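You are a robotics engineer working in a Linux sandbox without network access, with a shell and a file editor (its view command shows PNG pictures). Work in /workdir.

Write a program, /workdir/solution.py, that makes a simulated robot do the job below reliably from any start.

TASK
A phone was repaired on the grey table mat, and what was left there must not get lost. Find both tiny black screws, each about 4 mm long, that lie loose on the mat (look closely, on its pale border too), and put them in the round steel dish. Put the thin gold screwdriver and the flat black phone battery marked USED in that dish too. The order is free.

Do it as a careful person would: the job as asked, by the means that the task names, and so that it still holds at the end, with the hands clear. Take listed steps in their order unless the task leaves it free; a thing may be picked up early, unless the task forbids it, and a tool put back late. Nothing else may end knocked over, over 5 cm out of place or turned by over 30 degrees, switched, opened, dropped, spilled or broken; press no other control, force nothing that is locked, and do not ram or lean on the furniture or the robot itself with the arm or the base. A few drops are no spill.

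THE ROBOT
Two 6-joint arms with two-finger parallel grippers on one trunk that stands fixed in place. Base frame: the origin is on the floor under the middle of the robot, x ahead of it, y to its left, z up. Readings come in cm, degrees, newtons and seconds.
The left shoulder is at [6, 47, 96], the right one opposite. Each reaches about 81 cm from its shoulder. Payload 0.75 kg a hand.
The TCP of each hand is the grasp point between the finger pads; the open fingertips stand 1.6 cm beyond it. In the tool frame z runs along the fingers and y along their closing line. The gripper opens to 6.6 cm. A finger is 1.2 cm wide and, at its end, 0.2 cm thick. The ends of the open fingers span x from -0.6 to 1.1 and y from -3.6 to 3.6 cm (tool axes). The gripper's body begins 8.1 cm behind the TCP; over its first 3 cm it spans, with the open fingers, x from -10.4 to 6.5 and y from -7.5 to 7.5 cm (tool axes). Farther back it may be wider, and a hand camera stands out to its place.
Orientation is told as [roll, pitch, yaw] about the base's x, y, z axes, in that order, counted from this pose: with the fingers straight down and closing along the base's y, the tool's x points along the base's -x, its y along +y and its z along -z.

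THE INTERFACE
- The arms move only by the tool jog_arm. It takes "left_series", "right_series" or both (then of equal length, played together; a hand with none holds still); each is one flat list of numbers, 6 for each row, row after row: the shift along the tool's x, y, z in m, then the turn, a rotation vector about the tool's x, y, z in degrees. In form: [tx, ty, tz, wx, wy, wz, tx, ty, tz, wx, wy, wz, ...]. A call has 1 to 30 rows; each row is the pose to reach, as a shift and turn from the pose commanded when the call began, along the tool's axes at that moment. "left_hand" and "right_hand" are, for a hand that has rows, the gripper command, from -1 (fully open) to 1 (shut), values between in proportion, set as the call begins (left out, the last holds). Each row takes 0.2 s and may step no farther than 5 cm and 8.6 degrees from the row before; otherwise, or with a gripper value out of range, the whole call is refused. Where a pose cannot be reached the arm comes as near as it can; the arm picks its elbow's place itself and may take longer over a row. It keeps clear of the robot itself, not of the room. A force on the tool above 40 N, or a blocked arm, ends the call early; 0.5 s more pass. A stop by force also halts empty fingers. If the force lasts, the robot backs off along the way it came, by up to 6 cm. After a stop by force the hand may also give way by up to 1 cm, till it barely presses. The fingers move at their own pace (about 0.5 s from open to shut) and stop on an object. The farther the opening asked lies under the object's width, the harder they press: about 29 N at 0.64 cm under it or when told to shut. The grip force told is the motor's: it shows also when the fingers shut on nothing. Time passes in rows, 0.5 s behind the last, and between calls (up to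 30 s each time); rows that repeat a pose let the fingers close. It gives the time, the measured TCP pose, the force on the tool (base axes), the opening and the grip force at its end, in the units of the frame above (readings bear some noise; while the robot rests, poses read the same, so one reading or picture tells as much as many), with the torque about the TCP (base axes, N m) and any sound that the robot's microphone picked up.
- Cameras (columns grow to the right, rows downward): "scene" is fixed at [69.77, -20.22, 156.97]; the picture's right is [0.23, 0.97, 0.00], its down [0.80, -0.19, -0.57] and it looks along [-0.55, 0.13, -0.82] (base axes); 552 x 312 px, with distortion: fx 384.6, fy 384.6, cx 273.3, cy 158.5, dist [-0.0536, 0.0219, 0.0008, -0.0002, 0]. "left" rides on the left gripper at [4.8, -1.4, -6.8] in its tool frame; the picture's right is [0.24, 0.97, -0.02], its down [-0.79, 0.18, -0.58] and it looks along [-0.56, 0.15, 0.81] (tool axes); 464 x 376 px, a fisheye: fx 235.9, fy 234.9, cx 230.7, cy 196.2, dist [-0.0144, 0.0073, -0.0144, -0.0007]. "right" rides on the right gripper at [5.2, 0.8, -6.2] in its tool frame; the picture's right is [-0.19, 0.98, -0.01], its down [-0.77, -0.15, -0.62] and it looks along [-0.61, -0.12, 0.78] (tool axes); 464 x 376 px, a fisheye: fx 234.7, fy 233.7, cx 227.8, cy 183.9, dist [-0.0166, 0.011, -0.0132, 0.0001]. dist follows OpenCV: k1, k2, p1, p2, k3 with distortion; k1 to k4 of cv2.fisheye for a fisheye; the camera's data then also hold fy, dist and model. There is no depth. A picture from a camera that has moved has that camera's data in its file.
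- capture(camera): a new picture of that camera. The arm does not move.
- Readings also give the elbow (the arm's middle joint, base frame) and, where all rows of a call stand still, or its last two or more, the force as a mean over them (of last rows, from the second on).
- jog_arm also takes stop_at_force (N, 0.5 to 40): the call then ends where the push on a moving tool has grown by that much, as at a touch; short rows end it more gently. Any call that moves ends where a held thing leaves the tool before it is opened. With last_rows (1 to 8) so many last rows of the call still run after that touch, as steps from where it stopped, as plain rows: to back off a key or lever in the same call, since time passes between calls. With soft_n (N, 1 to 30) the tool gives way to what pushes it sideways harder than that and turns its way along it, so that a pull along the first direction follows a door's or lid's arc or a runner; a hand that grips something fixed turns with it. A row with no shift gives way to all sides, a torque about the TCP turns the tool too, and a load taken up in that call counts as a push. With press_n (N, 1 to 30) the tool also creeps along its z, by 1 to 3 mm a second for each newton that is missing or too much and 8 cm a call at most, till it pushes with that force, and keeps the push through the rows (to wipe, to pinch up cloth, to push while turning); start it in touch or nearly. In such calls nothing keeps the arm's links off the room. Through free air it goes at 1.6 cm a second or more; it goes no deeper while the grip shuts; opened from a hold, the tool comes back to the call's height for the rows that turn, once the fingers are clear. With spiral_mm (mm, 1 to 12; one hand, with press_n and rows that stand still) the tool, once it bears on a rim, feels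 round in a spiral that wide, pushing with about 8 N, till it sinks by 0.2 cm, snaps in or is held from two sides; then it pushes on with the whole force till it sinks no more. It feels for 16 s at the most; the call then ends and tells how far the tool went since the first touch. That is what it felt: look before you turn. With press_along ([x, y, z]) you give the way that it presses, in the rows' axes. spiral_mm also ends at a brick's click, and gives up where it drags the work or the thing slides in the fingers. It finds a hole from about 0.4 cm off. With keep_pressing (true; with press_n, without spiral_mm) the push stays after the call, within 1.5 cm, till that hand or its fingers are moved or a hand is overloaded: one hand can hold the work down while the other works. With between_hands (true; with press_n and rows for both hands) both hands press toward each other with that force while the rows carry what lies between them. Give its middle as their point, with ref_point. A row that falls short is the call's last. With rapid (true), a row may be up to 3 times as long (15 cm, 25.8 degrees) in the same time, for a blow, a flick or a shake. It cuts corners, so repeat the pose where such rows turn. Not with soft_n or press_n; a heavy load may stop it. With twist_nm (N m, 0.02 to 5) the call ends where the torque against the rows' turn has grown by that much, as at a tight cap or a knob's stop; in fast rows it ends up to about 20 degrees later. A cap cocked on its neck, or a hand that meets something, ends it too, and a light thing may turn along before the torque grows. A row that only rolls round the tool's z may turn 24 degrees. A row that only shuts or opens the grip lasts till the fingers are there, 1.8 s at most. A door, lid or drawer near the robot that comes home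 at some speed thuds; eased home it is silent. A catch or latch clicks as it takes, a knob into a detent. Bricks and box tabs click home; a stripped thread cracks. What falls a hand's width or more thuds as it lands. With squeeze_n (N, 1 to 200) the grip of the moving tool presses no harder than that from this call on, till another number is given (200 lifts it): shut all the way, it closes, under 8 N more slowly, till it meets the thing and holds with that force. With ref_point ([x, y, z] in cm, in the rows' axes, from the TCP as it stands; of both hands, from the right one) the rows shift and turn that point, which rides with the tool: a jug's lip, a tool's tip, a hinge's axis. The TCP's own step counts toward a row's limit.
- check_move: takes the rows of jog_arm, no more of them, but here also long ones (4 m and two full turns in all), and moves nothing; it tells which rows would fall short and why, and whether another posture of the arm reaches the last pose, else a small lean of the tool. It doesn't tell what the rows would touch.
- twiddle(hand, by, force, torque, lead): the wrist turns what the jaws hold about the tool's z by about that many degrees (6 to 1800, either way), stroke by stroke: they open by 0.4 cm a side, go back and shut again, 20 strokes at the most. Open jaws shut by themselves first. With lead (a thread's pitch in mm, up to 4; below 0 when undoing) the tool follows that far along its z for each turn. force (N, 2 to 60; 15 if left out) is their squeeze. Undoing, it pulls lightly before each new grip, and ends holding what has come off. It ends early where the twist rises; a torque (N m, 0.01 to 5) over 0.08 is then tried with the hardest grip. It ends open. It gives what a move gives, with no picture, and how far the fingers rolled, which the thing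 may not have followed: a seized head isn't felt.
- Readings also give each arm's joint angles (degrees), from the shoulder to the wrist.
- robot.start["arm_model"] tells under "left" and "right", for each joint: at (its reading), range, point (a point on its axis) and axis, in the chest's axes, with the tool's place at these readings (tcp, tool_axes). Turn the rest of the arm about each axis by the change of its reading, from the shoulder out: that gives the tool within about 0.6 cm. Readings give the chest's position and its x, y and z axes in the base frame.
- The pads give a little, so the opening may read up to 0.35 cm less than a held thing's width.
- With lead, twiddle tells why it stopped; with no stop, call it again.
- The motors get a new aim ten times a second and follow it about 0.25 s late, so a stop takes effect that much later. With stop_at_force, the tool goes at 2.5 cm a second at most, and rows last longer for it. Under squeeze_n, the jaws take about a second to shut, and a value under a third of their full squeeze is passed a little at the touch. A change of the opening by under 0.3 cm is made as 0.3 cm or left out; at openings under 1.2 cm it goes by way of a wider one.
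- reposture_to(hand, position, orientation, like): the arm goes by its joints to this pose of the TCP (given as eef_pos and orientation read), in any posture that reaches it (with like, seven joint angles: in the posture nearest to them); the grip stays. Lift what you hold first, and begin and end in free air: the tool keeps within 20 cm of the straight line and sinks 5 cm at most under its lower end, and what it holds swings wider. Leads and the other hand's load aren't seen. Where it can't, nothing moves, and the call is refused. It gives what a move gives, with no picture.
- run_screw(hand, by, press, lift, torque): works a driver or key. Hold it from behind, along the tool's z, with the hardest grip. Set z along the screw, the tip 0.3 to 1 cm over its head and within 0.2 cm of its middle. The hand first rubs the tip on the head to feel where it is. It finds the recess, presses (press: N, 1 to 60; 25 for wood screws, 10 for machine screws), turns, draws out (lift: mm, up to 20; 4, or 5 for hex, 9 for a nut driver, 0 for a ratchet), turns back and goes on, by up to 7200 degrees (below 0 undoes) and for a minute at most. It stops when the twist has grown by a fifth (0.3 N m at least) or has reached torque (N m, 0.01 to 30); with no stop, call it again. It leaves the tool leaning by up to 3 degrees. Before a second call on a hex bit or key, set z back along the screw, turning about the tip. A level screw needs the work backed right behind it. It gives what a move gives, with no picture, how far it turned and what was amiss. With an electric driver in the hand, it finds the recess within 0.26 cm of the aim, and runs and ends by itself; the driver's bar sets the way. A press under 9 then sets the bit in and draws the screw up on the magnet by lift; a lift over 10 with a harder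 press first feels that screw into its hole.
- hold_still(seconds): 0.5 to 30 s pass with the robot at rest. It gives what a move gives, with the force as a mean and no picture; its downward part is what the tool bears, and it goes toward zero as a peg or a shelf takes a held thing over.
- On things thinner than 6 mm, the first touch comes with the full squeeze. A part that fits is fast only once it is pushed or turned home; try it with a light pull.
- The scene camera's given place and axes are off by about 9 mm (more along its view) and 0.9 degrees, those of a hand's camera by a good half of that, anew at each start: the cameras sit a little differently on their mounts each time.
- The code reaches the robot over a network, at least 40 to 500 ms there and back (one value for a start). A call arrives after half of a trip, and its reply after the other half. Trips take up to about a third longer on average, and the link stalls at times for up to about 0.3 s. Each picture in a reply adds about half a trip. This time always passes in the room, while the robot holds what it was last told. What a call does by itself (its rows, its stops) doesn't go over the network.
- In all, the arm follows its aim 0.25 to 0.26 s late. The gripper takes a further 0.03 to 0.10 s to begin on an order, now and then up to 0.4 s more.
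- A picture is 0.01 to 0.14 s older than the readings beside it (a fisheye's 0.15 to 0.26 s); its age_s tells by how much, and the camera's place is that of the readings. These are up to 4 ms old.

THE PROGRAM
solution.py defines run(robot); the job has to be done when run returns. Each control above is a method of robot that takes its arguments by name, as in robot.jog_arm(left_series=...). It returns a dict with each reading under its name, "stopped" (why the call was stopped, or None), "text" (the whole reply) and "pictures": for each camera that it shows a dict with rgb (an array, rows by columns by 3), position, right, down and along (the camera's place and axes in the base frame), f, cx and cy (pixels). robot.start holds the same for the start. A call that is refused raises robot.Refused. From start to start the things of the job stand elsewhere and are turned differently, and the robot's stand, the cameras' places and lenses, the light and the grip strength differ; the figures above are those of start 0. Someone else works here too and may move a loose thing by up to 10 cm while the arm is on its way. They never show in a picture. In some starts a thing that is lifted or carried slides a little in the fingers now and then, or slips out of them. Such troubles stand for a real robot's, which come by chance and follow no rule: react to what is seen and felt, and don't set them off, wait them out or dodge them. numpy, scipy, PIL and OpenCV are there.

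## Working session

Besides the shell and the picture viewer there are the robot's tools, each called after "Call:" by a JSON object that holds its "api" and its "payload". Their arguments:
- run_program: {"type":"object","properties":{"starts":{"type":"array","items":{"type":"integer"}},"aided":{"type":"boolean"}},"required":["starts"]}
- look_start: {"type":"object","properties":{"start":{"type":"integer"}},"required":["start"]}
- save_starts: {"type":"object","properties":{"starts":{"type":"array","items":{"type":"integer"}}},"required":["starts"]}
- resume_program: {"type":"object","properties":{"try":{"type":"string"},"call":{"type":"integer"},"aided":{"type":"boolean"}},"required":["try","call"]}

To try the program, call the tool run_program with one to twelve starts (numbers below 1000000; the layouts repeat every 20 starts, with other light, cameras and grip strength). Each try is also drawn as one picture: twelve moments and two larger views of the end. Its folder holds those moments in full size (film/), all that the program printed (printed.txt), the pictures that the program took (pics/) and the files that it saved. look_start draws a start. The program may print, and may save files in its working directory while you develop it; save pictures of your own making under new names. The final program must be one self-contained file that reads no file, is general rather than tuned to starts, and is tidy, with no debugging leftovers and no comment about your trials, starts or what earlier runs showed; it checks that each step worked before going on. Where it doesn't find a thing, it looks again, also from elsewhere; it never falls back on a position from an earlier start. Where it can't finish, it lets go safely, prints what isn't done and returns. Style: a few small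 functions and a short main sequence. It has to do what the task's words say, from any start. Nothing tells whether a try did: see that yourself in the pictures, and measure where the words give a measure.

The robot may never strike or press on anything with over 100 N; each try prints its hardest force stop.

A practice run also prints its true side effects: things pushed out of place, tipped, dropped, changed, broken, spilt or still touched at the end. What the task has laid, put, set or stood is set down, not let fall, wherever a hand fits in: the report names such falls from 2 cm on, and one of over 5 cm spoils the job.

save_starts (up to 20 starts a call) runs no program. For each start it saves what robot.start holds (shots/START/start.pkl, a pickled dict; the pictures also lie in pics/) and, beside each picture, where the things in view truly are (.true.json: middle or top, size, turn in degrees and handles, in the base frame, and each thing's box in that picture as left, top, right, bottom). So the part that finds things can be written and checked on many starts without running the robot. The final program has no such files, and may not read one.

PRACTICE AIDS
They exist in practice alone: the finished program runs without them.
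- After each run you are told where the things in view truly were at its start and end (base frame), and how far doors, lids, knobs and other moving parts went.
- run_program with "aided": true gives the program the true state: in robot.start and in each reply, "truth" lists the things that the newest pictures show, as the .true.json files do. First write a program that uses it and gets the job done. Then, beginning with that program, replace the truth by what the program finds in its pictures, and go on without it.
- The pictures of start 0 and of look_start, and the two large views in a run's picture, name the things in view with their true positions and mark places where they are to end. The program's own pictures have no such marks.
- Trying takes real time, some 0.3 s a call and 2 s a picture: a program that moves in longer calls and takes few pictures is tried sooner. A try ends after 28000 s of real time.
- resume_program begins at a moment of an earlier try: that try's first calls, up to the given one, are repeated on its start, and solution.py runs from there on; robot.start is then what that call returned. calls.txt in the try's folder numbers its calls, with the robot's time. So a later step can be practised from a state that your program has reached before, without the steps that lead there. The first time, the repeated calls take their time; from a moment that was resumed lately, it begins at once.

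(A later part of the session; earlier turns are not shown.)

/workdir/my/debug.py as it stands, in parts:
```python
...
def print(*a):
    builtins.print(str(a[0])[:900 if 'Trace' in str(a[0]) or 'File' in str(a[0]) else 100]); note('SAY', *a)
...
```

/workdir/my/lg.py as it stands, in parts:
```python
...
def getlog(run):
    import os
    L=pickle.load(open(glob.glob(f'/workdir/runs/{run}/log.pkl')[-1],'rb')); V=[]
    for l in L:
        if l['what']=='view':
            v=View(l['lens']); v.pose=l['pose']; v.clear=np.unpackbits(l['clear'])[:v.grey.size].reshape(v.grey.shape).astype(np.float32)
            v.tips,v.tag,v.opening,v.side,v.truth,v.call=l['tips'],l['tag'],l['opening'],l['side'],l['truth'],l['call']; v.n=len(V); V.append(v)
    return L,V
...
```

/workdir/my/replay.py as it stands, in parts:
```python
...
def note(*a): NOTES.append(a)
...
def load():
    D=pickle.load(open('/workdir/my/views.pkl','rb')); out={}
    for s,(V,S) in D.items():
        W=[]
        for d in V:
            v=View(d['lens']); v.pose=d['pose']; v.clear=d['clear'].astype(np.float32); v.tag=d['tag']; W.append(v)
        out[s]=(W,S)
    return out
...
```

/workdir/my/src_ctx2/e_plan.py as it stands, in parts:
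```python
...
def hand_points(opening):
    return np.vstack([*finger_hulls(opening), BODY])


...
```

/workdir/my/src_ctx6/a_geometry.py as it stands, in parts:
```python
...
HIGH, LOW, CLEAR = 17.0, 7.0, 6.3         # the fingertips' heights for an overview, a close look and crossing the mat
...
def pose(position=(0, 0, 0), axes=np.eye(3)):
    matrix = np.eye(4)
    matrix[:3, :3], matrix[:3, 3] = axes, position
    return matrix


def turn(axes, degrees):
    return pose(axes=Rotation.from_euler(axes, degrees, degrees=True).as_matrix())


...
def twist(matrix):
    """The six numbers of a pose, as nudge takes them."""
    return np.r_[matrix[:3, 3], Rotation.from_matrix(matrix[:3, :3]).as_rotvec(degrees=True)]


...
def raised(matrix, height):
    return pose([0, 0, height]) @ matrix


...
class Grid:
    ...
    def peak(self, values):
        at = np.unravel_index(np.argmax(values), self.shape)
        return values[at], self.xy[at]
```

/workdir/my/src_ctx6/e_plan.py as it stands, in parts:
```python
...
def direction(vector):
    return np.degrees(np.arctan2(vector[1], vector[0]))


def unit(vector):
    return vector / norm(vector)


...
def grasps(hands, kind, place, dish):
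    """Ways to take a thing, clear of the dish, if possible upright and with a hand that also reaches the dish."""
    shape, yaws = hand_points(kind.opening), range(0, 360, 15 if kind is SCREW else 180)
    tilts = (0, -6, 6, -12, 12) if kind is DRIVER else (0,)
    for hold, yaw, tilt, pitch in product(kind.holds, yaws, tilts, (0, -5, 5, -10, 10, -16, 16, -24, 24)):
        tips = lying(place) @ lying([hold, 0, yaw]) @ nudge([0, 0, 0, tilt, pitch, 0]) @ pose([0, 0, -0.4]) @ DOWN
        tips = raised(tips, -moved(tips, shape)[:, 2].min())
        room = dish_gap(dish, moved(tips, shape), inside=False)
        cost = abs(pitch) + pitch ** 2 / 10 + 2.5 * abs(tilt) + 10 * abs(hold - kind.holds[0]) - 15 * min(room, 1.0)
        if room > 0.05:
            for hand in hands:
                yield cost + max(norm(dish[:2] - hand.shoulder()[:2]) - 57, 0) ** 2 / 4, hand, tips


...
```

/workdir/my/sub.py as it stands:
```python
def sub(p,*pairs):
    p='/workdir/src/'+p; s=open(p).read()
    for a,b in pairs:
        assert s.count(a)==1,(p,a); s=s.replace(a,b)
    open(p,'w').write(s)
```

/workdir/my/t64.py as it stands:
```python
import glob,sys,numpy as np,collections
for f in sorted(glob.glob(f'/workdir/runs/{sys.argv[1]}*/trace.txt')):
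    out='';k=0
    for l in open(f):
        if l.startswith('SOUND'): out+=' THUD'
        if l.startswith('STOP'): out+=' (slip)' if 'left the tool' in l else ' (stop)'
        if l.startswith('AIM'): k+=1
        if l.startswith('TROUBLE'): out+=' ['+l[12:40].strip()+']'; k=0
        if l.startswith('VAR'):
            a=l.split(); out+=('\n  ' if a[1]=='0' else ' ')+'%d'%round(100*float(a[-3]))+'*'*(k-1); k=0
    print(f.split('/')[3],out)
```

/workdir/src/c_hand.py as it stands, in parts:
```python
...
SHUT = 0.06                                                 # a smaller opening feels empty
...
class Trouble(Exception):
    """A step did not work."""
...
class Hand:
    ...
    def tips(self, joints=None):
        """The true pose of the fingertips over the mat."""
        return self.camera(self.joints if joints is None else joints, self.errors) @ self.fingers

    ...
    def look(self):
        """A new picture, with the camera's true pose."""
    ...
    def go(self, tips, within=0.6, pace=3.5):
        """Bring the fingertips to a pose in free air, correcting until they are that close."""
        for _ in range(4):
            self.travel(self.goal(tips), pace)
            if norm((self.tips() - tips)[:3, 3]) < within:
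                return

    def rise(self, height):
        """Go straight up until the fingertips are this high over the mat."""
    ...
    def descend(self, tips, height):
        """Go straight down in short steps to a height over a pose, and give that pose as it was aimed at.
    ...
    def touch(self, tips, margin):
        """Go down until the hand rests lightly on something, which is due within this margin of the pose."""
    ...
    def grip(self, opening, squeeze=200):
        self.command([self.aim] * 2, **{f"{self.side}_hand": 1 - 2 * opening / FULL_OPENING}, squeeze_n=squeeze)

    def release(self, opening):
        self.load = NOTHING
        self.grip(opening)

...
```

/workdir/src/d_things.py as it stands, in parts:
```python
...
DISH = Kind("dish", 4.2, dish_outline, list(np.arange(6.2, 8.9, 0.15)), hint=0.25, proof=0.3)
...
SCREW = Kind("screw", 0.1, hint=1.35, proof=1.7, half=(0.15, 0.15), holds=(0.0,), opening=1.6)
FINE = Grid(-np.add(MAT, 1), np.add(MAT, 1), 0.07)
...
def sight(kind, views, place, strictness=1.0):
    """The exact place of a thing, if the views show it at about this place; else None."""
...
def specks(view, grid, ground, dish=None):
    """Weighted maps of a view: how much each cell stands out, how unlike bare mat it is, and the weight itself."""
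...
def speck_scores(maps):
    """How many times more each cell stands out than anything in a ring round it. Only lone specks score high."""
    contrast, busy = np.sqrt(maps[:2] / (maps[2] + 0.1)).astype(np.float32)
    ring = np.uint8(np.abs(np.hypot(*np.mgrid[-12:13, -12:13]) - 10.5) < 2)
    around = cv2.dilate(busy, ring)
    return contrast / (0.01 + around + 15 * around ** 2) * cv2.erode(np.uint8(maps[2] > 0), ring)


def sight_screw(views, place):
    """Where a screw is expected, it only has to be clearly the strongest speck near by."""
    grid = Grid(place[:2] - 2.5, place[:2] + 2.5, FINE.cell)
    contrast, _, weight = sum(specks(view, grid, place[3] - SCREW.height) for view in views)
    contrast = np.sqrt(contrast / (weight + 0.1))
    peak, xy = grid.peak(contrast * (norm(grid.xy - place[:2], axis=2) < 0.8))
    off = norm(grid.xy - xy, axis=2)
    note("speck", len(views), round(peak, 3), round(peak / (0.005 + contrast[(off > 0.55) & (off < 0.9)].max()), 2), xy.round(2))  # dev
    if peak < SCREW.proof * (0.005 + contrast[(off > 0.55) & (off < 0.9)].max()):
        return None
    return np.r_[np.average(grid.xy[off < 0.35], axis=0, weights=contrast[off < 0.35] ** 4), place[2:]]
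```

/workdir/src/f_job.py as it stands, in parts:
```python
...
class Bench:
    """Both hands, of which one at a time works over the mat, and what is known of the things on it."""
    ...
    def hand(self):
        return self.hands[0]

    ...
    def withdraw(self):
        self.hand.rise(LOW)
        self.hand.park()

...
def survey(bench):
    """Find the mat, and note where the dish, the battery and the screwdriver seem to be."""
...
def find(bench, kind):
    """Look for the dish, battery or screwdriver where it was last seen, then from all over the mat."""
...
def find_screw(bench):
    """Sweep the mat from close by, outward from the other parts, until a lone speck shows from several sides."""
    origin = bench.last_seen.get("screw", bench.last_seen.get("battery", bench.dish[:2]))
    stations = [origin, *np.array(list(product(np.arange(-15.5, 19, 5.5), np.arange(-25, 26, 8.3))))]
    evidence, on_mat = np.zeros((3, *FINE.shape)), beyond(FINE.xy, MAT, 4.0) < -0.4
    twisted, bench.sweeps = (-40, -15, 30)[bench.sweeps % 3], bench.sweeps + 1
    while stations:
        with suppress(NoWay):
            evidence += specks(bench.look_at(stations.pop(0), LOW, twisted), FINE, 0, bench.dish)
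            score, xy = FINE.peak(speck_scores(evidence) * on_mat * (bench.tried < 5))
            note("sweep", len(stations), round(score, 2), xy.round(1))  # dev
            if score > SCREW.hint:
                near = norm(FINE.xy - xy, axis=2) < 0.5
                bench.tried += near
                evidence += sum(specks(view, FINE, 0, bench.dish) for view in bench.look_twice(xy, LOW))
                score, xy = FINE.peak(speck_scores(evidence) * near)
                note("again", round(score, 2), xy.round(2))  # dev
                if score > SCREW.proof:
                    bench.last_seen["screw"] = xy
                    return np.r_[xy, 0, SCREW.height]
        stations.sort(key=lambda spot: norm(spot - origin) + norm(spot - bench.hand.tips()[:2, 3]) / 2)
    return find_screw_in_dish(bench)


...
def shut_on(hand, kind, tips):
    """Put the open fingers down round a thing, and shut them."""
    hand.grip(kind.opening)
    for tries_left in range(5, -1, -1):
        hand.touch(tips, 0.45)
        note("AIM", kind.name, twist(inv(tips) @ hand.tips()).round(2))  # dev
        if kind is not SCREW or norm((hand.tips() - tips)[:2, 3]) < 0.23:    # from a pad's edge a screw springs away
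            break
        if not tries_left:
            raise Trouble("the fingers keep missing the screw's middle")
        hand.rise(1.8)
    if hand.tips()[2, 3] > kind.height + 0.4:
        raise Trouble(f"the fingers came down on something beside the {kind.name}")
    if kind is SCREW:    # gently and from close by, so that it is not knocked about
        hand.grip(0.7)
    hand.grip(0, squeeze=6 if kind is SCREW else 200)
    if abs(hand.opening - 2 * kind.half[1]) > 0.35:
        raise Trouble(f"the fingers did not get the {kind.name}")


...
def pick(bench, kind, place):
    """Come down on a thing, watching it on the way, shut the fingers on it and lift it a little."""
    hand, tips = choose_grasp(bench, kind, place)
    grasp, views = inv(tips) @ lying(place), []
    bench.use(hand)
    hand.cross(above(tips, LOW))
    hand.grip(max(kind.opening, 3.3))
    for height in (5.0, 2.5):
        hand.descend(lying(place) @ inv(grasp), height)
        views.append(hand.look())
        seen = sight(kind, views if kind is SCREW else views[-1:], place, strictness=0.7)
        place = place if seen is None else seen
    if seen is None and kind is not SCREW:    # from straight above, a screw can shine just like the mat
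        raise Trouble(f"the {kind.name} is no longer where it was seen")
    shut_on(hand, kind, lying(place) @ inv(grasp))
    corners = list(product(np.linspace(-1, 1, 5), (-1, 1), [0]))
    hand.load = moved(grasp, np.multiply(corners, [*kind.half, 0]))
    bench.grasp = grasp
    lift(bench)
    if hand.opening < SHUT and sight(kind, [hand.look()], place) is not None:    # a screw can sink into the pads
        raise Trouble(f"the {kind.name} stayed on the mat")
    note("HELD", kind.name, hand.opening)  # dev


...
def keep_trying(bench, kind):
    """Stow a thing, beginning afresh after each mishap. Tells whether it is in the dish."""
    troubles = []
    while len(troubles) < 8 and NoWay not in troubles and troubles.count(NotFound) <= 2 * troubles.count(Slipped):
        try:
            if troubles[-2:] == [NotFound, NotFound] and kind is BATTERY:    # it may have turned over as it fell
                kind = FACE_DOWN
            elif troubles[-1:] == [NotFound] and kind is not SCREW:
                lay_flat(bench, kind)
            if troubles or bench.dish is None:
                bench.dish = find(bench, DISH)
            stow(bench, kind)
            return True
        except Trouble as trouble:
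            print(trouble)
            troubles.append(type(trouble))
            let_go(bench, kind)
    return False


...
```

View /workdir/my/a.png

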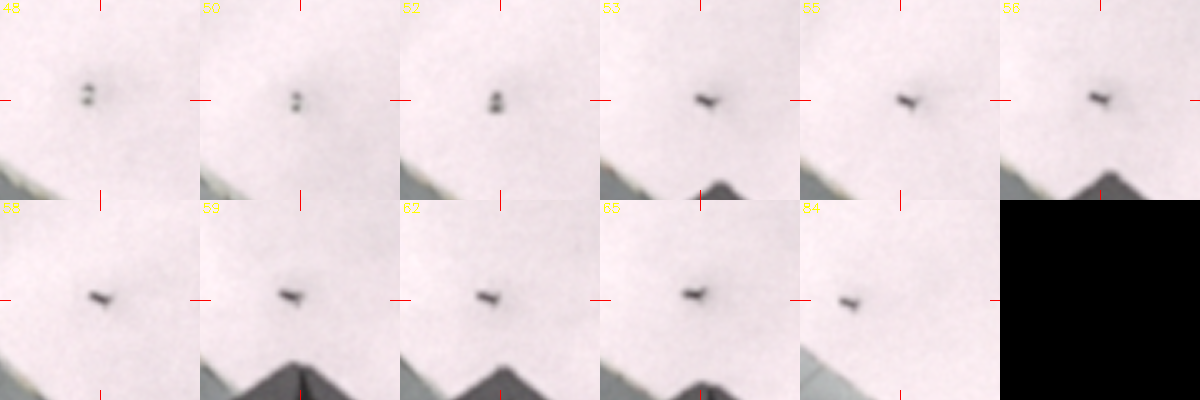

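```bash
cd /workdir/my && python3 - <<'E'
from sub import sub
sub('f_job.py',('''    hand.grip(kind.opening)
    for tries_left in range(5, -1, -1):
        hand.touch(tips, 0.45)
        note("AIM", kind.name, twist(inv(tips) @ hand.tips()).round(2))  # dev
        if kind is not SCREW or norm((hand.tips() - tips)[:2, 3]) < 0.23:    # from a pad's edge a screw springs away
            break
        if not tries_left:
            raise Trouble("the fingers keep missing the screw's middle")
        hand.rise(1.8)
''','''    hand.grip(kind.opening)
    allowance = np.zeros(2)
    for _ in range(6):
        hand.touch(pose([*allowance, 0]) @ tips, 0.45)
        note("AIM", kind.name, twist(inv(tips) @ hand.tips()).round(2))  # dev
        off = (hand.tips() - tips)[:2, 3]
        if norm(off) < (0.23 if kind is SCREW else 0.8):    # from the edge of a pad, a screw would spring away
            break
        allowance -= 0.6 * off
        hand.rise(1.8)
    else:
        raise Trouble(f"the fingers keep missing the {kind.name}")
'''),
('''    if hand.opening < SHUT and sight(kind, [hand.look()], place) is not None:    # a screw can sink into the pads
        raise Trouble(f"the {kind.name} stayed on the mat")
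''','''    if hand.opening < SHUT and (seen is None or sight(kind, [hand.look()], place) is not None):
        raise Trouble(f"the {kind.name} is neither felt in the pads nor seen to leave the mat")
'''),
('''        try:
            if troubles[-2:]''','''        try:
            if troubles:
                bench.withdraw()
            if troubles[-2:]'''))
sub('d_things.py',('''def sight_screw(views, place):''','''def speck_yaw(contrast, xy):
    """The direction in which a speck is longest."""
    offsets = (FINE.xy - xy) @ [1, 1j]
    weights = contrast ** 2 * (np.abs(offsets) < 0.5)
    return np.angle(np.sum(weights * (offsets - np.average(offsets, weights=weights)) ** 2), deg=True) / 2


def sight_screw(views, place):'''))
sub('e_plan.py',('return np.r_[xy, 0, SCREW.height]','return np.r_[xy, speck_yaw(evidence[0], xy), SCREW.height]'),
('''    shape, yaws = hand_points(kind.opening), range(0, 360, 15 if kind is SCREW else 180)
''','''    shape, yaws = hand_points(kind.opening), range(0, 360, 15 if kind is SCREW else 180)
'''),
('''        cost = abs(pitch) + pitch ** 2 / 10 + 2.5 * abs(tilt) + 10 * abs(hold - kind.holds[0]) - 15 * min(room, 1.0)
''','''        askew = abs(pitch) + pitch ** 2 / 10 + 2.5 * abs(tilt) + 15 * np.sin(np.radians(yaw)) ** 2
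        cost = askew * (1.5 if kind is SCREW else 1) + 10 * abs(hold - kind.holds[0]) - 15 * min(room, 1.0)
'''))
E
cat replay.py; cat > t66.py <<'E'
from lg import *
L,V=getlog('034_start16')
T=[]
for ii in ([47,48],[50],[52],[54,55],[57,58],[61],[64],[83]):
    ev=sum(specks(V[i],FINE,0) for i in ii); s,xy=FINE.peak(speck_scores(ev)*(norm(FINE.xy-[-15.3,-27.8],axis=2)<1.2)); y=speck_yaw(ev[0],xy)
    print(ii,s.round(1),xy,y.round(0),'tips x dir',direction(V[ii[-1]].tips[:,0]).round(0))
E
cd .. && ./build.sh && cd my && python3 t66.py
```

```text
import glob,pickle,tr,time
exec(''.join(open(f).read() for f in sorted(glob.glob('/workdir/src/*.py'))))
NOTES=[]
def note(*a): NOTES.append(a)
np.set_printoptions(suppress=True,linewidth=200)
class Fake:
    def __init__(s,start): s.start=start
    def capture(s,camera): return {'pictures':{camera:s.pic}}
def survey_views(s,verbose=False):
    st=tr.start(s); c,R=tr.matframe(tr.truth(s)); rb=Fake(st)
    L=pickle.load(open(f'/workdir/runs/005_start{s}/log.pkl','rb')); H={}; V=[]
    for l in L:
        k=l['side']
        if k not in H:
            h=H[k]=Hand(rb,k); h.mat=pose(c,R); rb.pic=st['pictures'][k]; v=h.look(); ok=h.find_fingers(v); v.tag='start'; V.append(v)
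            if verbose: print(k,ok,v.matched,end=': ')
        h=H[k]; h.read(l['r']); rb.pic=l['pic']; before=h.tips(); v=h.look(); v.tag=l['tag']; V.append(v)
        if verbose: print(v.matched,'%.2f'%norm(twist(inv(before)@h.tips())[:3]),end=', ')
    S={tuple(t['centre']) for l in L for t in l['truth'] if t['name']=='tiny screw'}
    return V,(np.array(list(S)).reshape(-1,3)-c)@R
SS=[1,2,3,4,5,6,7,8,9,12,13,16]
def load():
    D=pickle.load(open('/workdir/my/views.pkl','rb')); out={}
    for s,(V,S) in D.items():
        W=[]
        for d in V:
            v=View(d['lens']); v.pose=d['pose']; v.clear=d['clear'].astype(np.float32); v.tag=d['tag']; W.append(v)
        out[s]=(W,S)
    return out
def save(name,im): cv2.imwrite('/workdir/my/'+name,np.clip(np.nan_to_num(im),0,255).astype(np.uint8)[...,::-1] if im.ndim==3 else np.clip(np.nan_to_num(im),0,255).astype(np.uint8))
def tile(T,n):
    T=list(T)+[T[0]*0]*(-len(T)%n); return np.vstack([np.hstack(T[i:i+n]) for i in range(0,len(T),n)])
if __name__=='__main__':
    D={}
    for s in SS:
        V,S=survey_views(s,True); print()
        D[s]=([dict(lens=v.lens,pose=v.pose,clear=v.clear>0,tag=v.tag) for v in V],S)
    pickle.dump(D,open('views.pkl','wb'))
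    T=[];U=[];W=[]
    for s,(V,S) in load().items():
        th=tr.truth(s); c,R=tr.matframe(th)
        for n,half,z,out in (('used phone battery',5,.35,T),('precision screwdriver',7,.45,U),('steel parts dish',10,4.2,W)):
            p=(np.array(th[n]['centre'])-c)@R; g=Grid(p[:2]-half,p[:2]+half-1e-6,half/60)
            ims=[v.from_above(v.rgb,g,z) for v in V]
            out.append(min(zip(ims,V),key=lambda a:np.isnan(a[0]).mean()*60+norm(a[1].pose[:3,3]-p))[0])
    save('a.png',tile(T+U+W,12))
1208 solution.py
[47, 48] 9.5 [-15.39 -27.69] -52.0 tips x dir 119.0
[50] 6.2 [-15.18 -27.76] -47.0 tips x dir 123.0
[52] 12.5 [-15.18 -27.76] -45.0 tips x dir 125.0
[54, 55] 15.4 [-15.04 -27.62] 27.0 tips x dir 126.0
[57, 58] 12.5 [-15.25 -27.69] 28.0 tips x dir 130.0
[61] 12.2 [-15.32 -27.76] 36.0 tips x dir 132.0
[64] 11.2 [-15.32 -27.83] 41.0 tips x dir 121.0
[83] 0.4 [-14.76 -26.99] -84.0 tips x dir 118.0Traceback (most recent call last):
  File "<stdin>", line 42, in <module>
  File "/workdir/my/sub.py", line 4, in sub
    assert s.count(a)==1,(p,a); s=s.replace(a,b)
           ^^^^^^^^^^^^^
AssertionError: ('/workdir/src/e_plan.py', 'return np.r_[xy, 0, SCREW.height]')
```

```bash
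cd /workdir/my && grep -n "SCREW.height\]" ../src/*.py; python3 - <<'E'
from sub import sub
sub('f_job.py',('return np.r_[xy, 0, SCREW.height]','return np.r_[xy, speck_yaw(evidence[0], xy), SCREW.height]'))
sub('e_plan.py',
('''        cost = abs(pitch) + pitch ** 2 / 10 + 2.5 * abs(tilt) + 10 * abs(hold - kind.holds[0]) - 15 * min(room, 1.0)
''','''        askew = abs(pitch) + pitch ** 2 / 10 + 2.5 * abs(tilt) + 15 * np.sin(np.radians(yaw)) ** 2
        cost = askew * (1.5 if kind is SCREW else 1) + 10 * abs(hold - kind.holds[0]) - 15 * min(room, 1.0)
'''))
E
cat > x12.py <<'E'
# dev experiment: real find + pick of a screw that was dropped from a small height (so it often lies on its side)
def _run(robot):
    bench = Bench(robot); survey(bench); bench.dish = find(bench, DISH); rng = np.random.default_rng(int(bench.dish[2] * 1000))
    done = np.zeros(FINE.shape, int)
    for life in range(2):
        for n in range(8):
            try:
                bench.tried = done.copy(); place = find_screw(bench)
                if n == 0: home = place[:2] + unit(np.array([-8., -16]) - place[:2])
                pick(bench, SCREW, place); hand = bench.hand
                note('VAR', n, 'C', 1, 0, hand.opening, 0, 0); note('TILT', round(np.degrees(np.arccos(min(1, -bench.taken_at[2, 2])))), round(hand.joints[5]), round(hand.joints[2]))
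                at = pose([*home, 0]) @ turn('z', rng.uniform(-25, 25)) @ pose(axes=bench.taken_at[:3, :3])
                hand.go(raised(at, 2.5), pace=1.5); hand.descend(at, 0.7)
            except Trouble as t: note('TROUBLE', t)
            bench.hand.release(1.6); bench.hand.rise(LOW)
            if n % 3 == 2: bench.withdraw()
        done += 9 * (norm(FINE.xy - home, axis=2) < 1.6)
    bench.withdraw()
E
cd .. && ./build.sh my/x12.py
```

```text
../src/f_job.py:113:                    return np.r_[xy, 0, SCREW.height]
../src/f_job.py:131:    return np.r_[xy, 0, floor + SCREW.height]
1227 solution.py
```

Call:
{"api": "run_program", "payload": {"starts": [2,6,7,15,16,18], "aided": true}}

```text
start 2: the program ran to its end; ended at 1067 s after 615 calls; force stops 0; side effects: none; picture: runs/035_start2/film.png
truly, at the start (base frame, cm): steel parts dish middle [44.9, -9.3, 79.3], turned 141.0 degrees; precision screwdriver middle [38.5, 12.8, 77.4], turned -57.0 degrees; used phone battery middle [34.2, -24.6, 77.2], turned 88.0 degrees; screwdriver swivel cap middle [33.9, 9.9, 77.4], turned to -0.0 degrees (shut 0.0, open 360.0); table mat middle [49.4, 1.5, 76.9], turned -95.0 degrees; red glasses middle [49.7, 22.5, 78.9], turned -64.0 degrees; red glasses left arm middle [50.1, 22.2, 77.6], turned to -0.0 degrees (shut 0.0, open 84.0); red glasses right arm middle [50.0, 23.1, 77.5], turned to -0.0 degrees (shut 0.0, open 84.0); black glasses middle [56.8, 20.3, 78.9], turned -51.0 degrees; black glasses left arm middle [57.4, 20.2, 77.6], turned to -0.0 degrees (shut 0.0, open 84.0); black glasses right arm middle [57.0, 21.0, 77.5], turned to -0.0 degrees (shut 0.0, open 84.0); green phone middle [60.7, -2.6, 77.5], turned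 173.0 degrees
truly, at the end (base frame, cm): steel parts dish middle [44.9, -9.3, 79.3], turned 141.0 degrees; precision screwdriver middle [38.5, 12.8, 77.4], turned -57.0 degrees; used phone battery middle [34.2, -24.6, 77.2], turned 88.0 degrees; red glasses middle [49.7, 22.5, 78.9], turned -64.0 degrees; red glasses right arm middle [50.0, 23.1, 77.5], turned to -0.0 degrees (shut 0.0, open 84.0); red glasses left arm middle [50.2, 22.2, 77.6], turned to -0.0 degrees (shut 0.0, open 84.0)
truly, parts that move: screwdriver swivel cap turns from 0 (shut) to 360 (open) degrees: -0 at the start, -0 to -0 on the way, 0 at the end; red glasses left arm turns from 0 (shut) to 84 (open) degrees: -0 at the start, -0 to -0 on the way, -0 at the end; red glasses right arm turns from 0 (shut) to 84 (open) degrees: -0 at the start, -0 to -0 on the way, -0 at the end; black glasses left arm turns from 0 (shut) to 84 (open) degrees: -0 at the start, -0 to -0 on the way, -0 at the end; black glasses right arm turns from 0 (shut) to 84 (open) degrees: -0 at the start, -0 to -0 on the way, -0 at the end; phone volume rocker turns from 0 (shut) to 3 (open) degrees: 0 at the start, 0 to 0 on the way, 0 at the end

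start 6: the program ran to its end; ended at 1366 s after 828 calls; force stops 5, the hardest at 40 N; side effects: none; picture: runs/035_start6/film.png
truly, at the start (base frame, cm): steel parts dish middle [44.6, 9.3, 79.1], turned -87.0 degrees; precision screwdriver middle [36.9, 20.2, 77.5], turned -145.0 degrees; used phone battery middle [36.6, -15.6, 77.2], turned 97.0 degrees; red glasses middle [46.1, 30.1, 78.9], turned -53.0 degrees; table mat middle [49.9, 9.5, 77.0], turned -83.0 degrees; red glasses left arm middle [46.6, 30.0, 77.7], turned to -0.0 degrees (shut 0.0, open 84.0); red glasses right arm middle [46.3, 30.8, 77.5], turned to -0.0 degrees (shut 0.0, open 84.0); black glasses middle [53.5, 29.4, 79.0], turned -39.0 degrees; black glasses left arm middle [54.1, 29.5, 77.7], turned to -0.0 degrees (shut 0.0, open 84.0); black glasses right arm middle [53.6, 30.2, 77.5], turned to -0.0 degrees (shut 0.0, open 84.0); green phone middle [61.8, 7.6, 77.6], turned -176.0 degrees
truly, at the end (base frame, cm): steel parts dish middle [44.6, 9.3, 79.1], turned -87.0 degrees; precision screwdriver middle [36.9, 20.2, 77.5], turned -145.0 degrees; used phone battery middle [36.6, -15.6, 77.2], turned 97.0 degrees; red glasses middle [46.1, 30.1, 78.9], turned -53.0 degrees; red glasses right arm middle [46.3, 30.8, 77.5], turned to -0.0 degrees (shut 0.0, open 84.0); red glasses left arm middle [46.6, 30.0, 77.7], turned to -0.0 degrees (shut 0.0, open 84.0); black glasses middle [53.5, 29.4, 79.0], turned -39.0 degrees; black glasses right arm middle [53.6, 30.2, 77.5], turned to -0.0 degrees (shut 0.0, open 84.0); black glasses left arm middle [54.1, 29.5, 77.7], turned to -0.0 degrees (shut 0.0, open 84.0)
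truly, parts that move: red glasses left arm turns from 0 (shut) to 84 (open) degrees: -0 at the start, -0 to -0 on the way, -0 at the end; red glasses right arm turns from 0 (shut) to 84 (open) degrees: -0 at the start, -0 to -0 on the way, -0 at the end; black glasses left arm turns from 0 (shut) to 84 (open) degrees: -0 at the start, -0 to -0 on the way, -0 at the end; black glasses right arm turns from 0 (shut) to 84 (open) degrees: -0 at the start, -0 to -0 on the way, -0 at the end; glasses case lid turns from 0 (shut) to 95 (open) degrees: -0 at the start, -0 to -0 on the way, -0 at the end; screwdriver swivel cap turns from 0 (shut) to 360 (open) degrees: -0 at the start, -0 to -0 on the way, 0 at the end; phone volume rocker turns from 0 (shut) to 3 (open) degrees: -0 at the start, -0 to -0 on the way, 0 at the end; phone power button slides from 0 (shut) to 1 (open) mm: -0 at the start, -0 to -0 on the way, -0 at the end

start 7: the program ran to its end; ended at 2888 s after 1776 calls; force stops 0; side effects: none; picture: runs/035_start7/film.png
truly, at the start (base frame, cm): steel parts dish middle [42.6, -1.5, 78.8], turned 140.0 degrees; precision screwdriver middle [42.8, 15.4, 76.9], turned 61.0 degrees; used phone battery middle [50.7, -20.7, 76.7], turned 92.0 degrees; screwdriver swivel cap middle [47.6, 12.8, 76.9], turned to 0.0 degrees (shut 0.0, open 360.0); table mat middle [52.7, 1.2, 76.4], turned -94.0 degrees; red glasses middle [52.8, 22.2, 78.4], turned -63.0 degrees; red glasses left arm middle [53.3, 22.0, 77.1], turned to -0.0 degrees (shut 0.0, open 84.0); red glasses right arm middle [53.1, 22.8, 77.0], turned to -0.0 degrees (shut 0.0, open 84.0); black glasses middle [60.0, 20.1, 78.4], turned -50.0 degrees; black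 glasses left arm middle [60.6, 20.0, 77.1], turned to -0.0 degrees (shut 0.0, open 84.0); black glasses right arm middle [60.2, 20.8, 77.0], turned to -0.0 degrees (shut 0.0, open 84.0); green phone middle [64.0, -2.9, 77.0], turned 174.0 degrees
truly, at the end (base frame, cm): steel parts dish middle [42.6, -1.5, 78.8], turned 140.0 degrees; precision screwdriver middle [42.8, 15.4, 76.9], turned 61.0 degrees; used phone battery middle [50.7, -20.7, 76.7], turned 92.0 degrees; red glasses middle [52.8, 22.2, 78.4], turned -63.0 degrees; red glasses right arm middle [53.1, 22.8, 77.0], turned to -0.0 degrees (shut 0.0, open 84.0); red glasses left arm middle [53.3, 22.0, 77.1], turned to -0.0 degrees (shut 0.0, open 84.0)
truly, parts that move: screwdriver swivel cap turns from 0 (shut) to 360 (open) degrees: 0 at the start, 0 to 0 on the way, 0 at the end; red glasses left arm turns from 0 (shut) to 84 (open) degrees: -0 at the start, -0 to -0 on the way, -0 at the end; red glasses right arm turns from 0 (shut) to 84 (open) degrees: -0 at the start, -0 to -0 on the way, -0 at the end; black glasses left arm turns from 0 (shut) to 84 (open) degrees: -0 at the start, -0 to -0 on the way, -0 at the end; black glasses right arm turns from 0 (shut) to 84 (open) degrees: -0 at the start, -0 to -0 on the way, -0 at the end; phone volume rocker turns from 0 (shut) to 3 (open) degrees: -0 at the start, -0 to -0 on the way, 0 at the end; phone power button slides from 0 (shut) to 1 (open) mm: -0 at the start, -0 to -0 on the way, -0 at the end; spray button slides from 0 (shut) to 5 (open) mm: -0 at the start, -0 to -0 on the way, -0 at the end

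start 15: the program ran to its end; ended at 1919 s after 1313 calls; force stops 1, the hardest at 40 N; side effects: none; picture: runs/035_start15/film.png
truly, at the start (base frame, cm): steel parts dish middle [50.8, -59.1, 78.6], turned -86.0 degrees; precision screwdriver middle [64.5, -44.2, 76.7], turned -136.0 degrees; used phone battery middle [40.9, -72.2, 76.5], turned -125.0 degrees; table mat middle [63.1, -60.1, 76.2], turned -139.0 degrees
truly, at the end (base frame, cm): steel parts dish middle [53.4, -59.9, 78.6], turned -64.0 degrees; precision screwdriver middle [64.7, -44.3, 76.7], turned -136.0 degrees; used phone battery middle [41.1, -72.3, 76.5], turned -125.0 degrees
truly, parts that move: black glasses left arm turns from 0 (shut) to 84 (open) degrees: -0 at the start, -0 to -0 on the way, -0 at the end; black glasses right arm turns from 0 (shut) to 84 (open) degrees: -0 at the start, -0 to -0 on the way, -0 at the end; red glasses left arm turns from 0 (shut) to 84 (open) degrees: -0 at the start, -0 to -0 on the way, -0 at the end; screwdriver swivel cap turns from 0 (shut) to 360 (open) degrees: -0 at the start, -0 to -0 on the way, 0 at the end; red glasses right arm turns from 0 (shut) to 84 (open) degrees: -0 at the start, -0 to -0 on the way, -0 at the end; phone volume rocker turns from 0 (shut) to 3 (open) degrees: 0 at the start, 0 to 0 on the way, 0 at the end; phone power button slides from 0 (shut) to 1 (open) mm: -0 at the start, -0 to -0 on the way, -0 at the end; spray button slides from 0 (shut) to 5 (open) mm: -0 at the start, -0 to -0 on the way, -0 at the end

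start 16: the program ran to its end; ended at 1863 s after 1358 calls; force stops 0; side effects: none; picture: runs/035_start16/film.png
truly, at the start (base frame, cm): steel parts dish middle [50.1, 54.9, 78.9], turned 53.0 degrees; precision screwdriver middle [40.7, 63.8, 77.0], turned 175.0 degrees; used phone battery middle [64.8, 51.7, 76.8], turned -31.0 degrees; table mat middle [56.1, 65.8, 76.5], turned -46.0 degrees; red glasses middle [40.4, 79.8, 78.5], turned -15.0 degrees; red glasses left arm middle [40.9, 79.9, 77.2], turned to -0.0 degrees (shut 0.0, open 84.0); red glasses right arm middle [40.1, 80.3, 77.1], turned to -0.0 degrees (shut 0.0, open 84.0)
truly, at the end (base frame, cm): steel parts dish middle [50.1, 54.9, 78.9], turned 53.0 degrees; precision screwdriver middle [40.7, 63.8, 77.0], turned 175.0 degrees; used phone battery middle [64.8, 51.7, 76.8], turned -31.0 degrees; screwdriver swivel cap middle [41.1, 69.2, 77.0], turned to 0.0 degrees (shut 0.0, open 360.0); table mat middle [56.1, 65.8, 76.5], turned -46.0 degrees
truly, parts that move: red glasses left arm turns from 0 (shut) to 84 (open) degrees: -0 at the start, -0 to -0 on the way, -0 at the end; red glasses right arm turns from 0 (shut) to 84 (open) degrees: -0 at the start, -0 to -0 on the way, -0 at the end; black glasses right arm turns from 0 (shut) to 84 (open) degrees: -0 at the start, -0 to -0 on the way, -0 at the end; black glasses left arm turns from 0 (shut) to 84 (open) degrees: -0 at the start, -0 to -0 on the way, -0 at the end; glasses case lid turns from 0 (shut) to 95 (open) degrees: -0 at the start, -0 to -0 on the way, -0 at the end; screwdriver swivel cap turns from 0 (shut) to 360 (open) degrees: 0 at the start, 0 to 0 on the way, 0 at the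 end; phone volume rocker turns from 0 (shut) to 3 (open) degrees: -0 at the start, -0 to -0 on the way, 0 at the end; phone power button slides from 0 (shut) to 1 (open) mm: -0 at the start, -0 to -0 on the way, -0 at the end

start 18: the program ran to its end; ended at 909 s after 620 calls; force stops 0; side effects: none; picture: runs/035_start18/film.png
truly, at the start (base frame, cm): steel parts dish middle [47.4, -7.7, 79.1], turned -5.0 degrees; precision screwdriver middle [39.2, 9.0, 77.5], turned 138.0 degrees; used phone battery middle [36.3, -22.6, 77.3], turned 21.0 degrees; screwdriver swivel cap middle [42.8, 13.1, 77.5], turned to -0.0 degrees (shut 0.0, open 360.0); table mat middle [49.3, -1.2, 77.0], turned -96.0 degrees; red glasses middle [50.2, 19.8, 79.0], turned -65.0 degrees; red glasses left arm middle [50.6, 19.6, 77.7], turned to -0.0 degrees (shut 0.0, open 84.0); green phone middle [60.5, -5.6, 77.6], turned 172.0 degrees; red glasses right arm middle [50.4, 20.4, 77.6], turned to -0.0 degrees (shut 0.0, open 84.0); black glasses middle [57.2, 17.5, 79.0], turned -52.0 degrees; black pry stick middle [70.3, -17.7, 77.3], turned -98.0 degrees; charging plug middle [72.2, -31.7, 77.2], turned 34.0 degrees; black glasses left arm middle [57.8, 17.4, 77.7], turned to -0.0 degrees (shut 0.0, open 84.0); black glasses right arm middle [57.4, 18.2, 77.6], turned to -0.0 degrees (shut 0.0, open 84.0)
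truly, at the end (base frame, cm): steel parts dish middle [47.4, -7.7, 79.1], turned -5.0 degrees; precision screwdriver middle [39.2, 9.0, 77.5], turned 138.0 degrees; used phone battery middle [44.6, -19.9, 77.3], turned 21.0 degrees; red glasses middle [50.2, 19.8, 79.0], turned -65.0 degrees; red glasses right arm middle [50.4, 20.4, 77.6], turned to -0.0 degrees (shut 0.0, open 84.0); red glasses left arm middle [50.6, 19.6, 77.7], turned to -0.0 degrees (shut 0.0, open 84.0)
truly, parts that move: screwdriver swivel cap turns from 0 (shut) to 360 (open) degrees: -0 at the start, -0 to -0 on the way, -0 at the end; red glasses left arm turns from 0 (shut) to 84 (open) degrees: -0 at the start, -0 to -0 on the way, -0 at the end; red glasses right arm turns from 0 (shut) to 84 (open) degrees: -0 at the start, -0 to -0 on the way, -0 at the end; black glasses left arm turns from 0 (shut) to 84 (open) degrees: -0 at the start, -0 to -0 on the way, -0 at the end; black glasses right arm turns from 0 (shut) to 84 (open) degrees: -0 at the start, -0 to -0 on the way, -0 at the end
```

```bash
cd /workdir && cp my/final_ctx5a.py solution.py && python3 my/t64.py 035; for s in 2 6 7 15 16 18; do echo "$s: $(grep TILT runs/035_start$s/trace.txt | cut -c5- | tr '\n' ',')"; done; for s in 7 15 16; do echo == $s; grep -v "^  " runs/035_start$s/trace.txt | awk '/^sweep [0-9]/{n++; if($3>m)m=$3; next} {if(n)print "sweeps",n,m; n=0;m=0; print}' | grep -v "^speck 1\|^TILT\|^HELD" | cut -c1-60 | tr '\n' ';' | cut -c1-3800; echo; done
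```

```text
035_start15  (stop)
  17 17 20 17 31 17 20 24 [rew was not found] [rew was not found] [rew was not found] [rew was not found] [rew was not found] [rew was not found] [rew was not found] [rew was not found]
035_start16 
  18 18 19 18 18 20* 22 18 [rew was not found] [rew was not found] [rew was not found] [rew was not found] [rew was not found] [rew was not found] [rew was not found] [rew was not found]
035_start18 
  17** 17 20 17 17 17 20 17
  27 20 20 20 17 (slip) [right hand has lost what it] 20 14
035_start2 
  20 17 17 20 17 17 20 20
  17 20 20 17 17 22 20 17
035_start6 
  20 16 20 16 16 20** 20 0*
  16 (stop) (stop) 20 20 16 [screw is neither felt in the] 0* 16 16 (stop) (stop) (stop)
035_start7 
  16 16 21 16 [rew was not found] [rew was not found] [rew was not found] [rew was not found] [rew was not found] [rew was not found] [rew was not found] [rew was not found] [rew was not found] [rew was not found] [rew was not found] [rew was not found]
2:  0 -41 104, 0 13 101, 0 -65 101, 1 -73 104, 1 -65 104, 0 -40 102, 0 -40 101, 1 -32 104, 1 -78 62, 0 -76 65, 0 -4 59, 0 -1 62, 0 14 61, 1 34 62, 0 1 59, 0 -42 64,
6:  1 66 80, 0 -42 77, 1 -61 79, 1 -75 81, 0 -56 79, 0 -62 78, 1 -50 81, 2 -77 80, 0 19 47, 6 11 54, 0 -87 46, 1 84 43, 1 84 48, 0 78 47, 1 -82 45,
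7:  1 90 69, 1 -33 72, 1 65 70, 1 11 85,
15:  0 78 94, 1 73 95, 6 75 92, 1 91 94, 1 81 95, 0 93 96, 1 -10 116, 1 89 95,
16:  1 -47 78, 0 34 74, 0 -66 73, 1 -65 74, 1 -48 77, 6 12 44, 1 -42 74, 0 -43 72,
18:  1 -11 122, 1 40 117, 0 44 119, 0 25 118, 0 9 118, 1 8 119, 1 1 118, 1 19 120, 1 -50 82, 0 39 88, 0 -59 85, 0 13 83, 1 -60 84, 0 -140 84, 1 20 86,
== 7
locate dish 1 [10.1 -6.9] 0.2;locate battery 1 [ -0.3 -22.1] 0.65;sight battery 1 [ -0.25 -22.04 186.17   0.34] 0.68 1.0;locate screwdriver 1 [-10.1  12.9] 0.18;locate dish 1 [-9.5 -3.7] 0.39;sight dish 1 [-9.53 -3.59  7.35  4.51] 0.47 0.75;locate battery 1 [3.3 8.3] 0.29;locate screwdriver 1 [-10.3  13.1] 0.62;sight screwdriver 1 [-10.24  13.03 155.24   0.47] 0.72 1.0;locate dish 2 [-9.7 -3.5] 0.48;sight dish 2 [-9.63 -3.47  7.44  4.31] 0.77 1.0;sweeps 1 2.16;again 4.85 [ -2.79 -16.91];speck 2 0.174 8.63 [ -2.72 -16.98];AIM screw [-0.05 -0.03  0.04 -0.2  -0.63  0.06];VAR 0 C 1 0 0.16 0 0;sweeps 1 1.37;again 6.03 [ -3.98 -16.91];speck 2 0.079 3.9 [ -4.03 -16.77];AIM screw [ 0.01 -0.09  0.07  0.56 -1.08  0.25];VAR 1 C 1 0 0.16 0 0;sweeps 1 9.41;again 9.67 [ -3.49 -16.91];speck 2 0.299 13.35 [ -3.55 -16.86];AIM screw [ 0.03  0.01 -0.02 -0.07  0.7   0.21];VAR 2 C 1 0 0.21 0 0;sweeps 1 6.05;again 5.03 [ -9.3  -17.12];speck 2 0.065 3.26 [ -9.13 -17.07];AIM screw [-0.04 -0.01  0.05 -0.12 -0.47  0.1 ];VAR 3 C 1 0 0.16 0 0;sweeps 49 0.99;sweep dish 0.85 [-3.8 -3.5];TROUBLE a screw was not found;sweeps 49 1.05;sweep dish 0.84 [-10.2  -3.7];TROUBLE a screw was not found;sweeps 1 1.38;again 0.4 [ -3.56 -16.28];sweeps 1 1.79;again 0.94 [-13.15 -24.05];sweeps 47 1.19;sweep dish 0.79 [-10.2  -3.7];TROUBLE a screw was not found;sweeps 49 1.29;sweep dish 0.9 [-10.2  -3.7];TROUBLE a screw was not found;sweeps 49 1.27;sweep dish 0.83 [-10.2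  -3.7];TROUBLE a screw was not found;sweeps 49 1.03;sweep dish 0.78 [-10.2  -3.7];TROUBLE a screw was not found;sweeps 49 1.08;sweep dish 0.84 [-10.2  -3.7];TROUBLE a screw was not found;sweeps 49 1.05;sweep dish 0.96 [-10.2  -3.7];TROUBLE a screw was not found;sweeps 49 0.89;sweep dish 0.76 [-10.2  -3.7];TROUBLE a screw was not found;sweeps 33 1.47;again 0.14 [-1.74 25.37];sweeps 16 0.96;sweep dish 0.82 [-10.3  -3.5];TROUBLE a screw was not found;sweeps 49 1.26;sweep dish 1.08 [-10.2  -3.7];TROUBLE a screw was not found;sweeps 49 1.03;sweep dish 0.89 [-10.2  -3.7];TROUBLE a screw was not found;

== 15
locate dish 1 [-8.5 -8.9] 0.49;sight dish 1 [-8.52 -8.79  7.73  4.24] 0.48 0.92;locate battery 1 [ -5.5 -24.7] 0.65;sight battery 1 [ -5.4  -24.73  13.25   0.35] 0.67 1.0;locate screwdriver 1 [-11.1  11.3] 0.28;locate dish 1 [-19.3  11.5] 0.0;locate battery 1 [-19.3   1.9] 0.0;locate screwdriver 1 [-17.3   6.3] 0.0;STOP jog_arm stopped in row 2 (left hand): the force on the ;locate dish 2 [-8.5 -8.7] 0.53;sight dish 2 [-8.57 -8.72  7.74  4.37] 0.86 1.0;sweeps 1 6.19;again 8.47 [ -4.47 -18.03];speck 2 0.412 9.41 [ -4.5  -18.07];AIM screw [ 0.04  0.    0.02 -0.46 -0.15 -0.13];VAR 0 C 1 0 0.17 0 0;sweeps 1 5.24;again 6.54 [ -5.24 -18.17];speck 2 0.238 5.58 [ -5.28 -18.14];AIM screw [ 0.06  0.04  0.03 -0.05  0.38  0.27];VAR 1 C 1 0 0.17 0 0;sweeps 1 7.82;again 8.16 [ -5.31 -17.4 ];speck 2 0.172 1.29 [ -5.29 -17.45];AIM screw [ 0.02  0.01 -0.04  0.74  0.83  0.03];VAR 2 C 1 0 0.2 0 0;sweeps 4 9.04;again 7.75 [ -4.89 -18.1 ];speck 2 0.234 13.18 [ -4.88 -18.05];AIM screw [-0.06  0.05  0.08 -0.58  0.9  -0.24];VAR 3 C 1 0 0.17 0 0;sweeps 1 5.31;again 6.29 [ -5.1  -18.03];speck 2 0.179 5.07 [ -5.08 -17.99];AIM screw [ 0.06 -0.08  0.04 -0.59  0.91 -0.09];VAR 4 C 1 0 0.31 0 0;sweeps 1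 5.93;again 6.16 [ -6.01 -17.75];speck 2 0.201 1.12 [ -5.99 -17.66];AIM screw [0.01 0.04 0.02 0.41 0.19 0.19];VAR 5 C 1 0 0.17 0 0;sweeps 4 9.28;again 7.7 [-17.   -13.83];speck 2 0.222 17.5 [-16.95 -13.74];AIM screw [ 0.1  -0.02 -0.05 -0.7   0.11 -0.09];VAR 6 C 1 0 0.2 0 0;sweeps 12 5.15;again 4.05 [ -5.24 -17.4 ];speck 2 0.367 7.84 [ -5.26 -17.54];AIM screw [ 0.09  0.04  0.08 -0.39 -0.31 -0.25];VAR 7 C 1 0 0.24 0 0;sweeps 44 1.22;sweep dish 1.03 [-10.4  -7.5];TROUBLE a screw was not found;sweeps 44 1.02;sweep dish 0.81 [-14.   -5.8];TROUBLE a screw was not found;sweeps 44 0.99;sweep dish 1.01 [ -7.1 -13.9];TROUBLE a screw was not found;sweeps 44 1.1;sweep dish 0.93 [-10.1 -10.4];TROUBLE a screw was not found;sweeps 44 0.99;sweep dish 1.2 [-11.   -7.6];TROUBLE a screw was not found;sweeps 44 1.08;sweep dish 1.15 [-10.9  -7.6];TROUBLE a screw was not found;sweeps 44 1.17;sweep dish 1.03 [-10.1 -10.4];TROUBLE a screw was not found;sweeps 35 1.35;again 0.95 [-13.29  23.83];sweeps 9 0.97;sweep dish 0.91 [-10.9  -7.6];TROUBLE a screw was not found;

== 16
locate dish 1 [-22.5 -32.7] 0.0;locate battery 1 [-22.5 -32.7] 0.0;locate screwdriver 1 [-22.5 -32.7] 0.0;locate dish 1 [-11.5  -3.9] 0.33;sight dish 1 [-11.42  -3.87   7.01   4.03] 0.39 1.0;locate battery 1 [ -3.7 -16.3] 0.68;sight battery 1 [ -3.61 -16.24  14.43   0.37] 0.67 1.0;locate screwdriver 1 [-9.9 11.3] 0.19;locate dish 2 [-11.7  -3.7] 0.53;sight dish 2 [-11.63  -3.75   6.94   4.4 ] 0.88 1.0;sweeps 1 2.03;again 4.19 [-13.92 -14.74];speck 2 0.206 5.85 [-13.92 -14.75];AIM screw [ 0.04  0.   -0.01 -0.75  0.05  0.17];VAR 0 C 1 0 0.18 0 0;sweeps 1 5.04;again 6.85 [-12.87 -14.95];speck 2 0.141 6.54 [-12.87 -15.02];AIM screw [ 0.02 -0.08 -0.   -0.19  0.38 -0.24];VAR 1 C 1 0 0.18 0 0;sweeps 1 8.57;again 9.89 [-12.59 -15.37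];speck 2 0.298 17.21 [-12.59 -15.44];AIM screw [-0.05  0.01  0.01 -0.    0.14  0.13];VAR 2 C 1 0 0.19 0 0;sweeps 1 6.19;again 8.54 [-13.15 -15.44];speck 2 0.201 8.67 [-13.17 -15.47];AIM screw [ 0.01 -0.02  0.02 -0.19  0.65 -0.21];VAR 3 C 1 0 0.18 0 0;sweeps 1 9.07;again 10.24 [-12.87 -14.18];speck 2 0.276 12.61 [-12.83 -14.24];AIM screw [-0.    0.03 -0.02 -0.69 -0.49 -0.05];VAR 4 C 1 0 0.18 0 0;sweeps 1 7.4;again 6.59 [-15.39 -27.76];speck 2 0.233 13.42 [-15.33 -27.83];AIM screw [ 0.29  0.04 -0.07 -0.27  0.01 -0.09];AIM screw [ 0.04  0.   -0.07 -0.22 -1.1   0.27];VAR 5 C 1 0 0.2 0 0;sweeps 5 3.57;again 5.62 [-12.87 -14.95];speck 2 0.338 11.86 [-12.84 -14.92];AIM screw [ 0.04  0.09  0.01 -0.72  0.12 -0.11];VAR 6 C 1 0 0.22 0 0;sweeps 1 2.96;again 3.36 [-13.01 -16.21];speck 2 0.168 2.29 [-12.96 -16.11];AIM screw [-0.   -0.02  0.02 -0.45  0.09 -0.28];VAR 7 C 1 0 0.18 0 0;sweeps 49 0.88;sweep dish 1.44 [-12.1  -4.2];TROUBLE a screw was not found;sweeps 49 0.9;sweep dish 1.21 [-11.8  -1.6];TROUBLE a screw was not found;sweeps 49 0.96;sweep dish 1.29 [-12.7   1.6];TROUBLE a screw was not found;sweeps 49 0.86;sweep dish 0.77 [-12.2  -4. ];TROUBLE a screw was not found;sweeps 49 0.88;sweep dish 1.99 [-11.  -3.];TROUBLE a screw was not found;sweeps 49 0.96;sweep dish 1.29 [-11.7  -1.5];TROUBLE a screw was not found;sweeps 49 0.99;sweep dish 1.24 [-12.1  -4.2];TROUBLE a screw was not found;sweeps 49 0.82;sweep dish 1.32 [-12.5   1.6];TROUBLE a screw was not found;
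```

```bash
cd /workdir/my && cat > t67.py <<'E'
import pickle,sys,numpy as np
L=pickle.load(open(f'/workdir/runs/{sys.argv[1]}/log.pkl','rb')); last=None;n=0
for l in L:
    if l['what']=='view':
        for t in l['truth'] or []:
            if 'dish' in t['name']:
                c=np.array(t['centre'])
                if last is None or np.linalg.norm(c-last)>.15: print(n,l['call'],c,{k:v for k,v in t.items() if 'turn' in k or 'yaw' in k}); last=c
        n+=1
E
python3 t67.py 035_start15
```

```text
0 4 [ 50.8 -59.1  78.6] {'yaw': -86.0}
12 76 [ 51.  -59.   78.6] {'yaw': -83.0}
48 311 [ 53.4 -59.9  78.6] {'yaw': -64.0}
```

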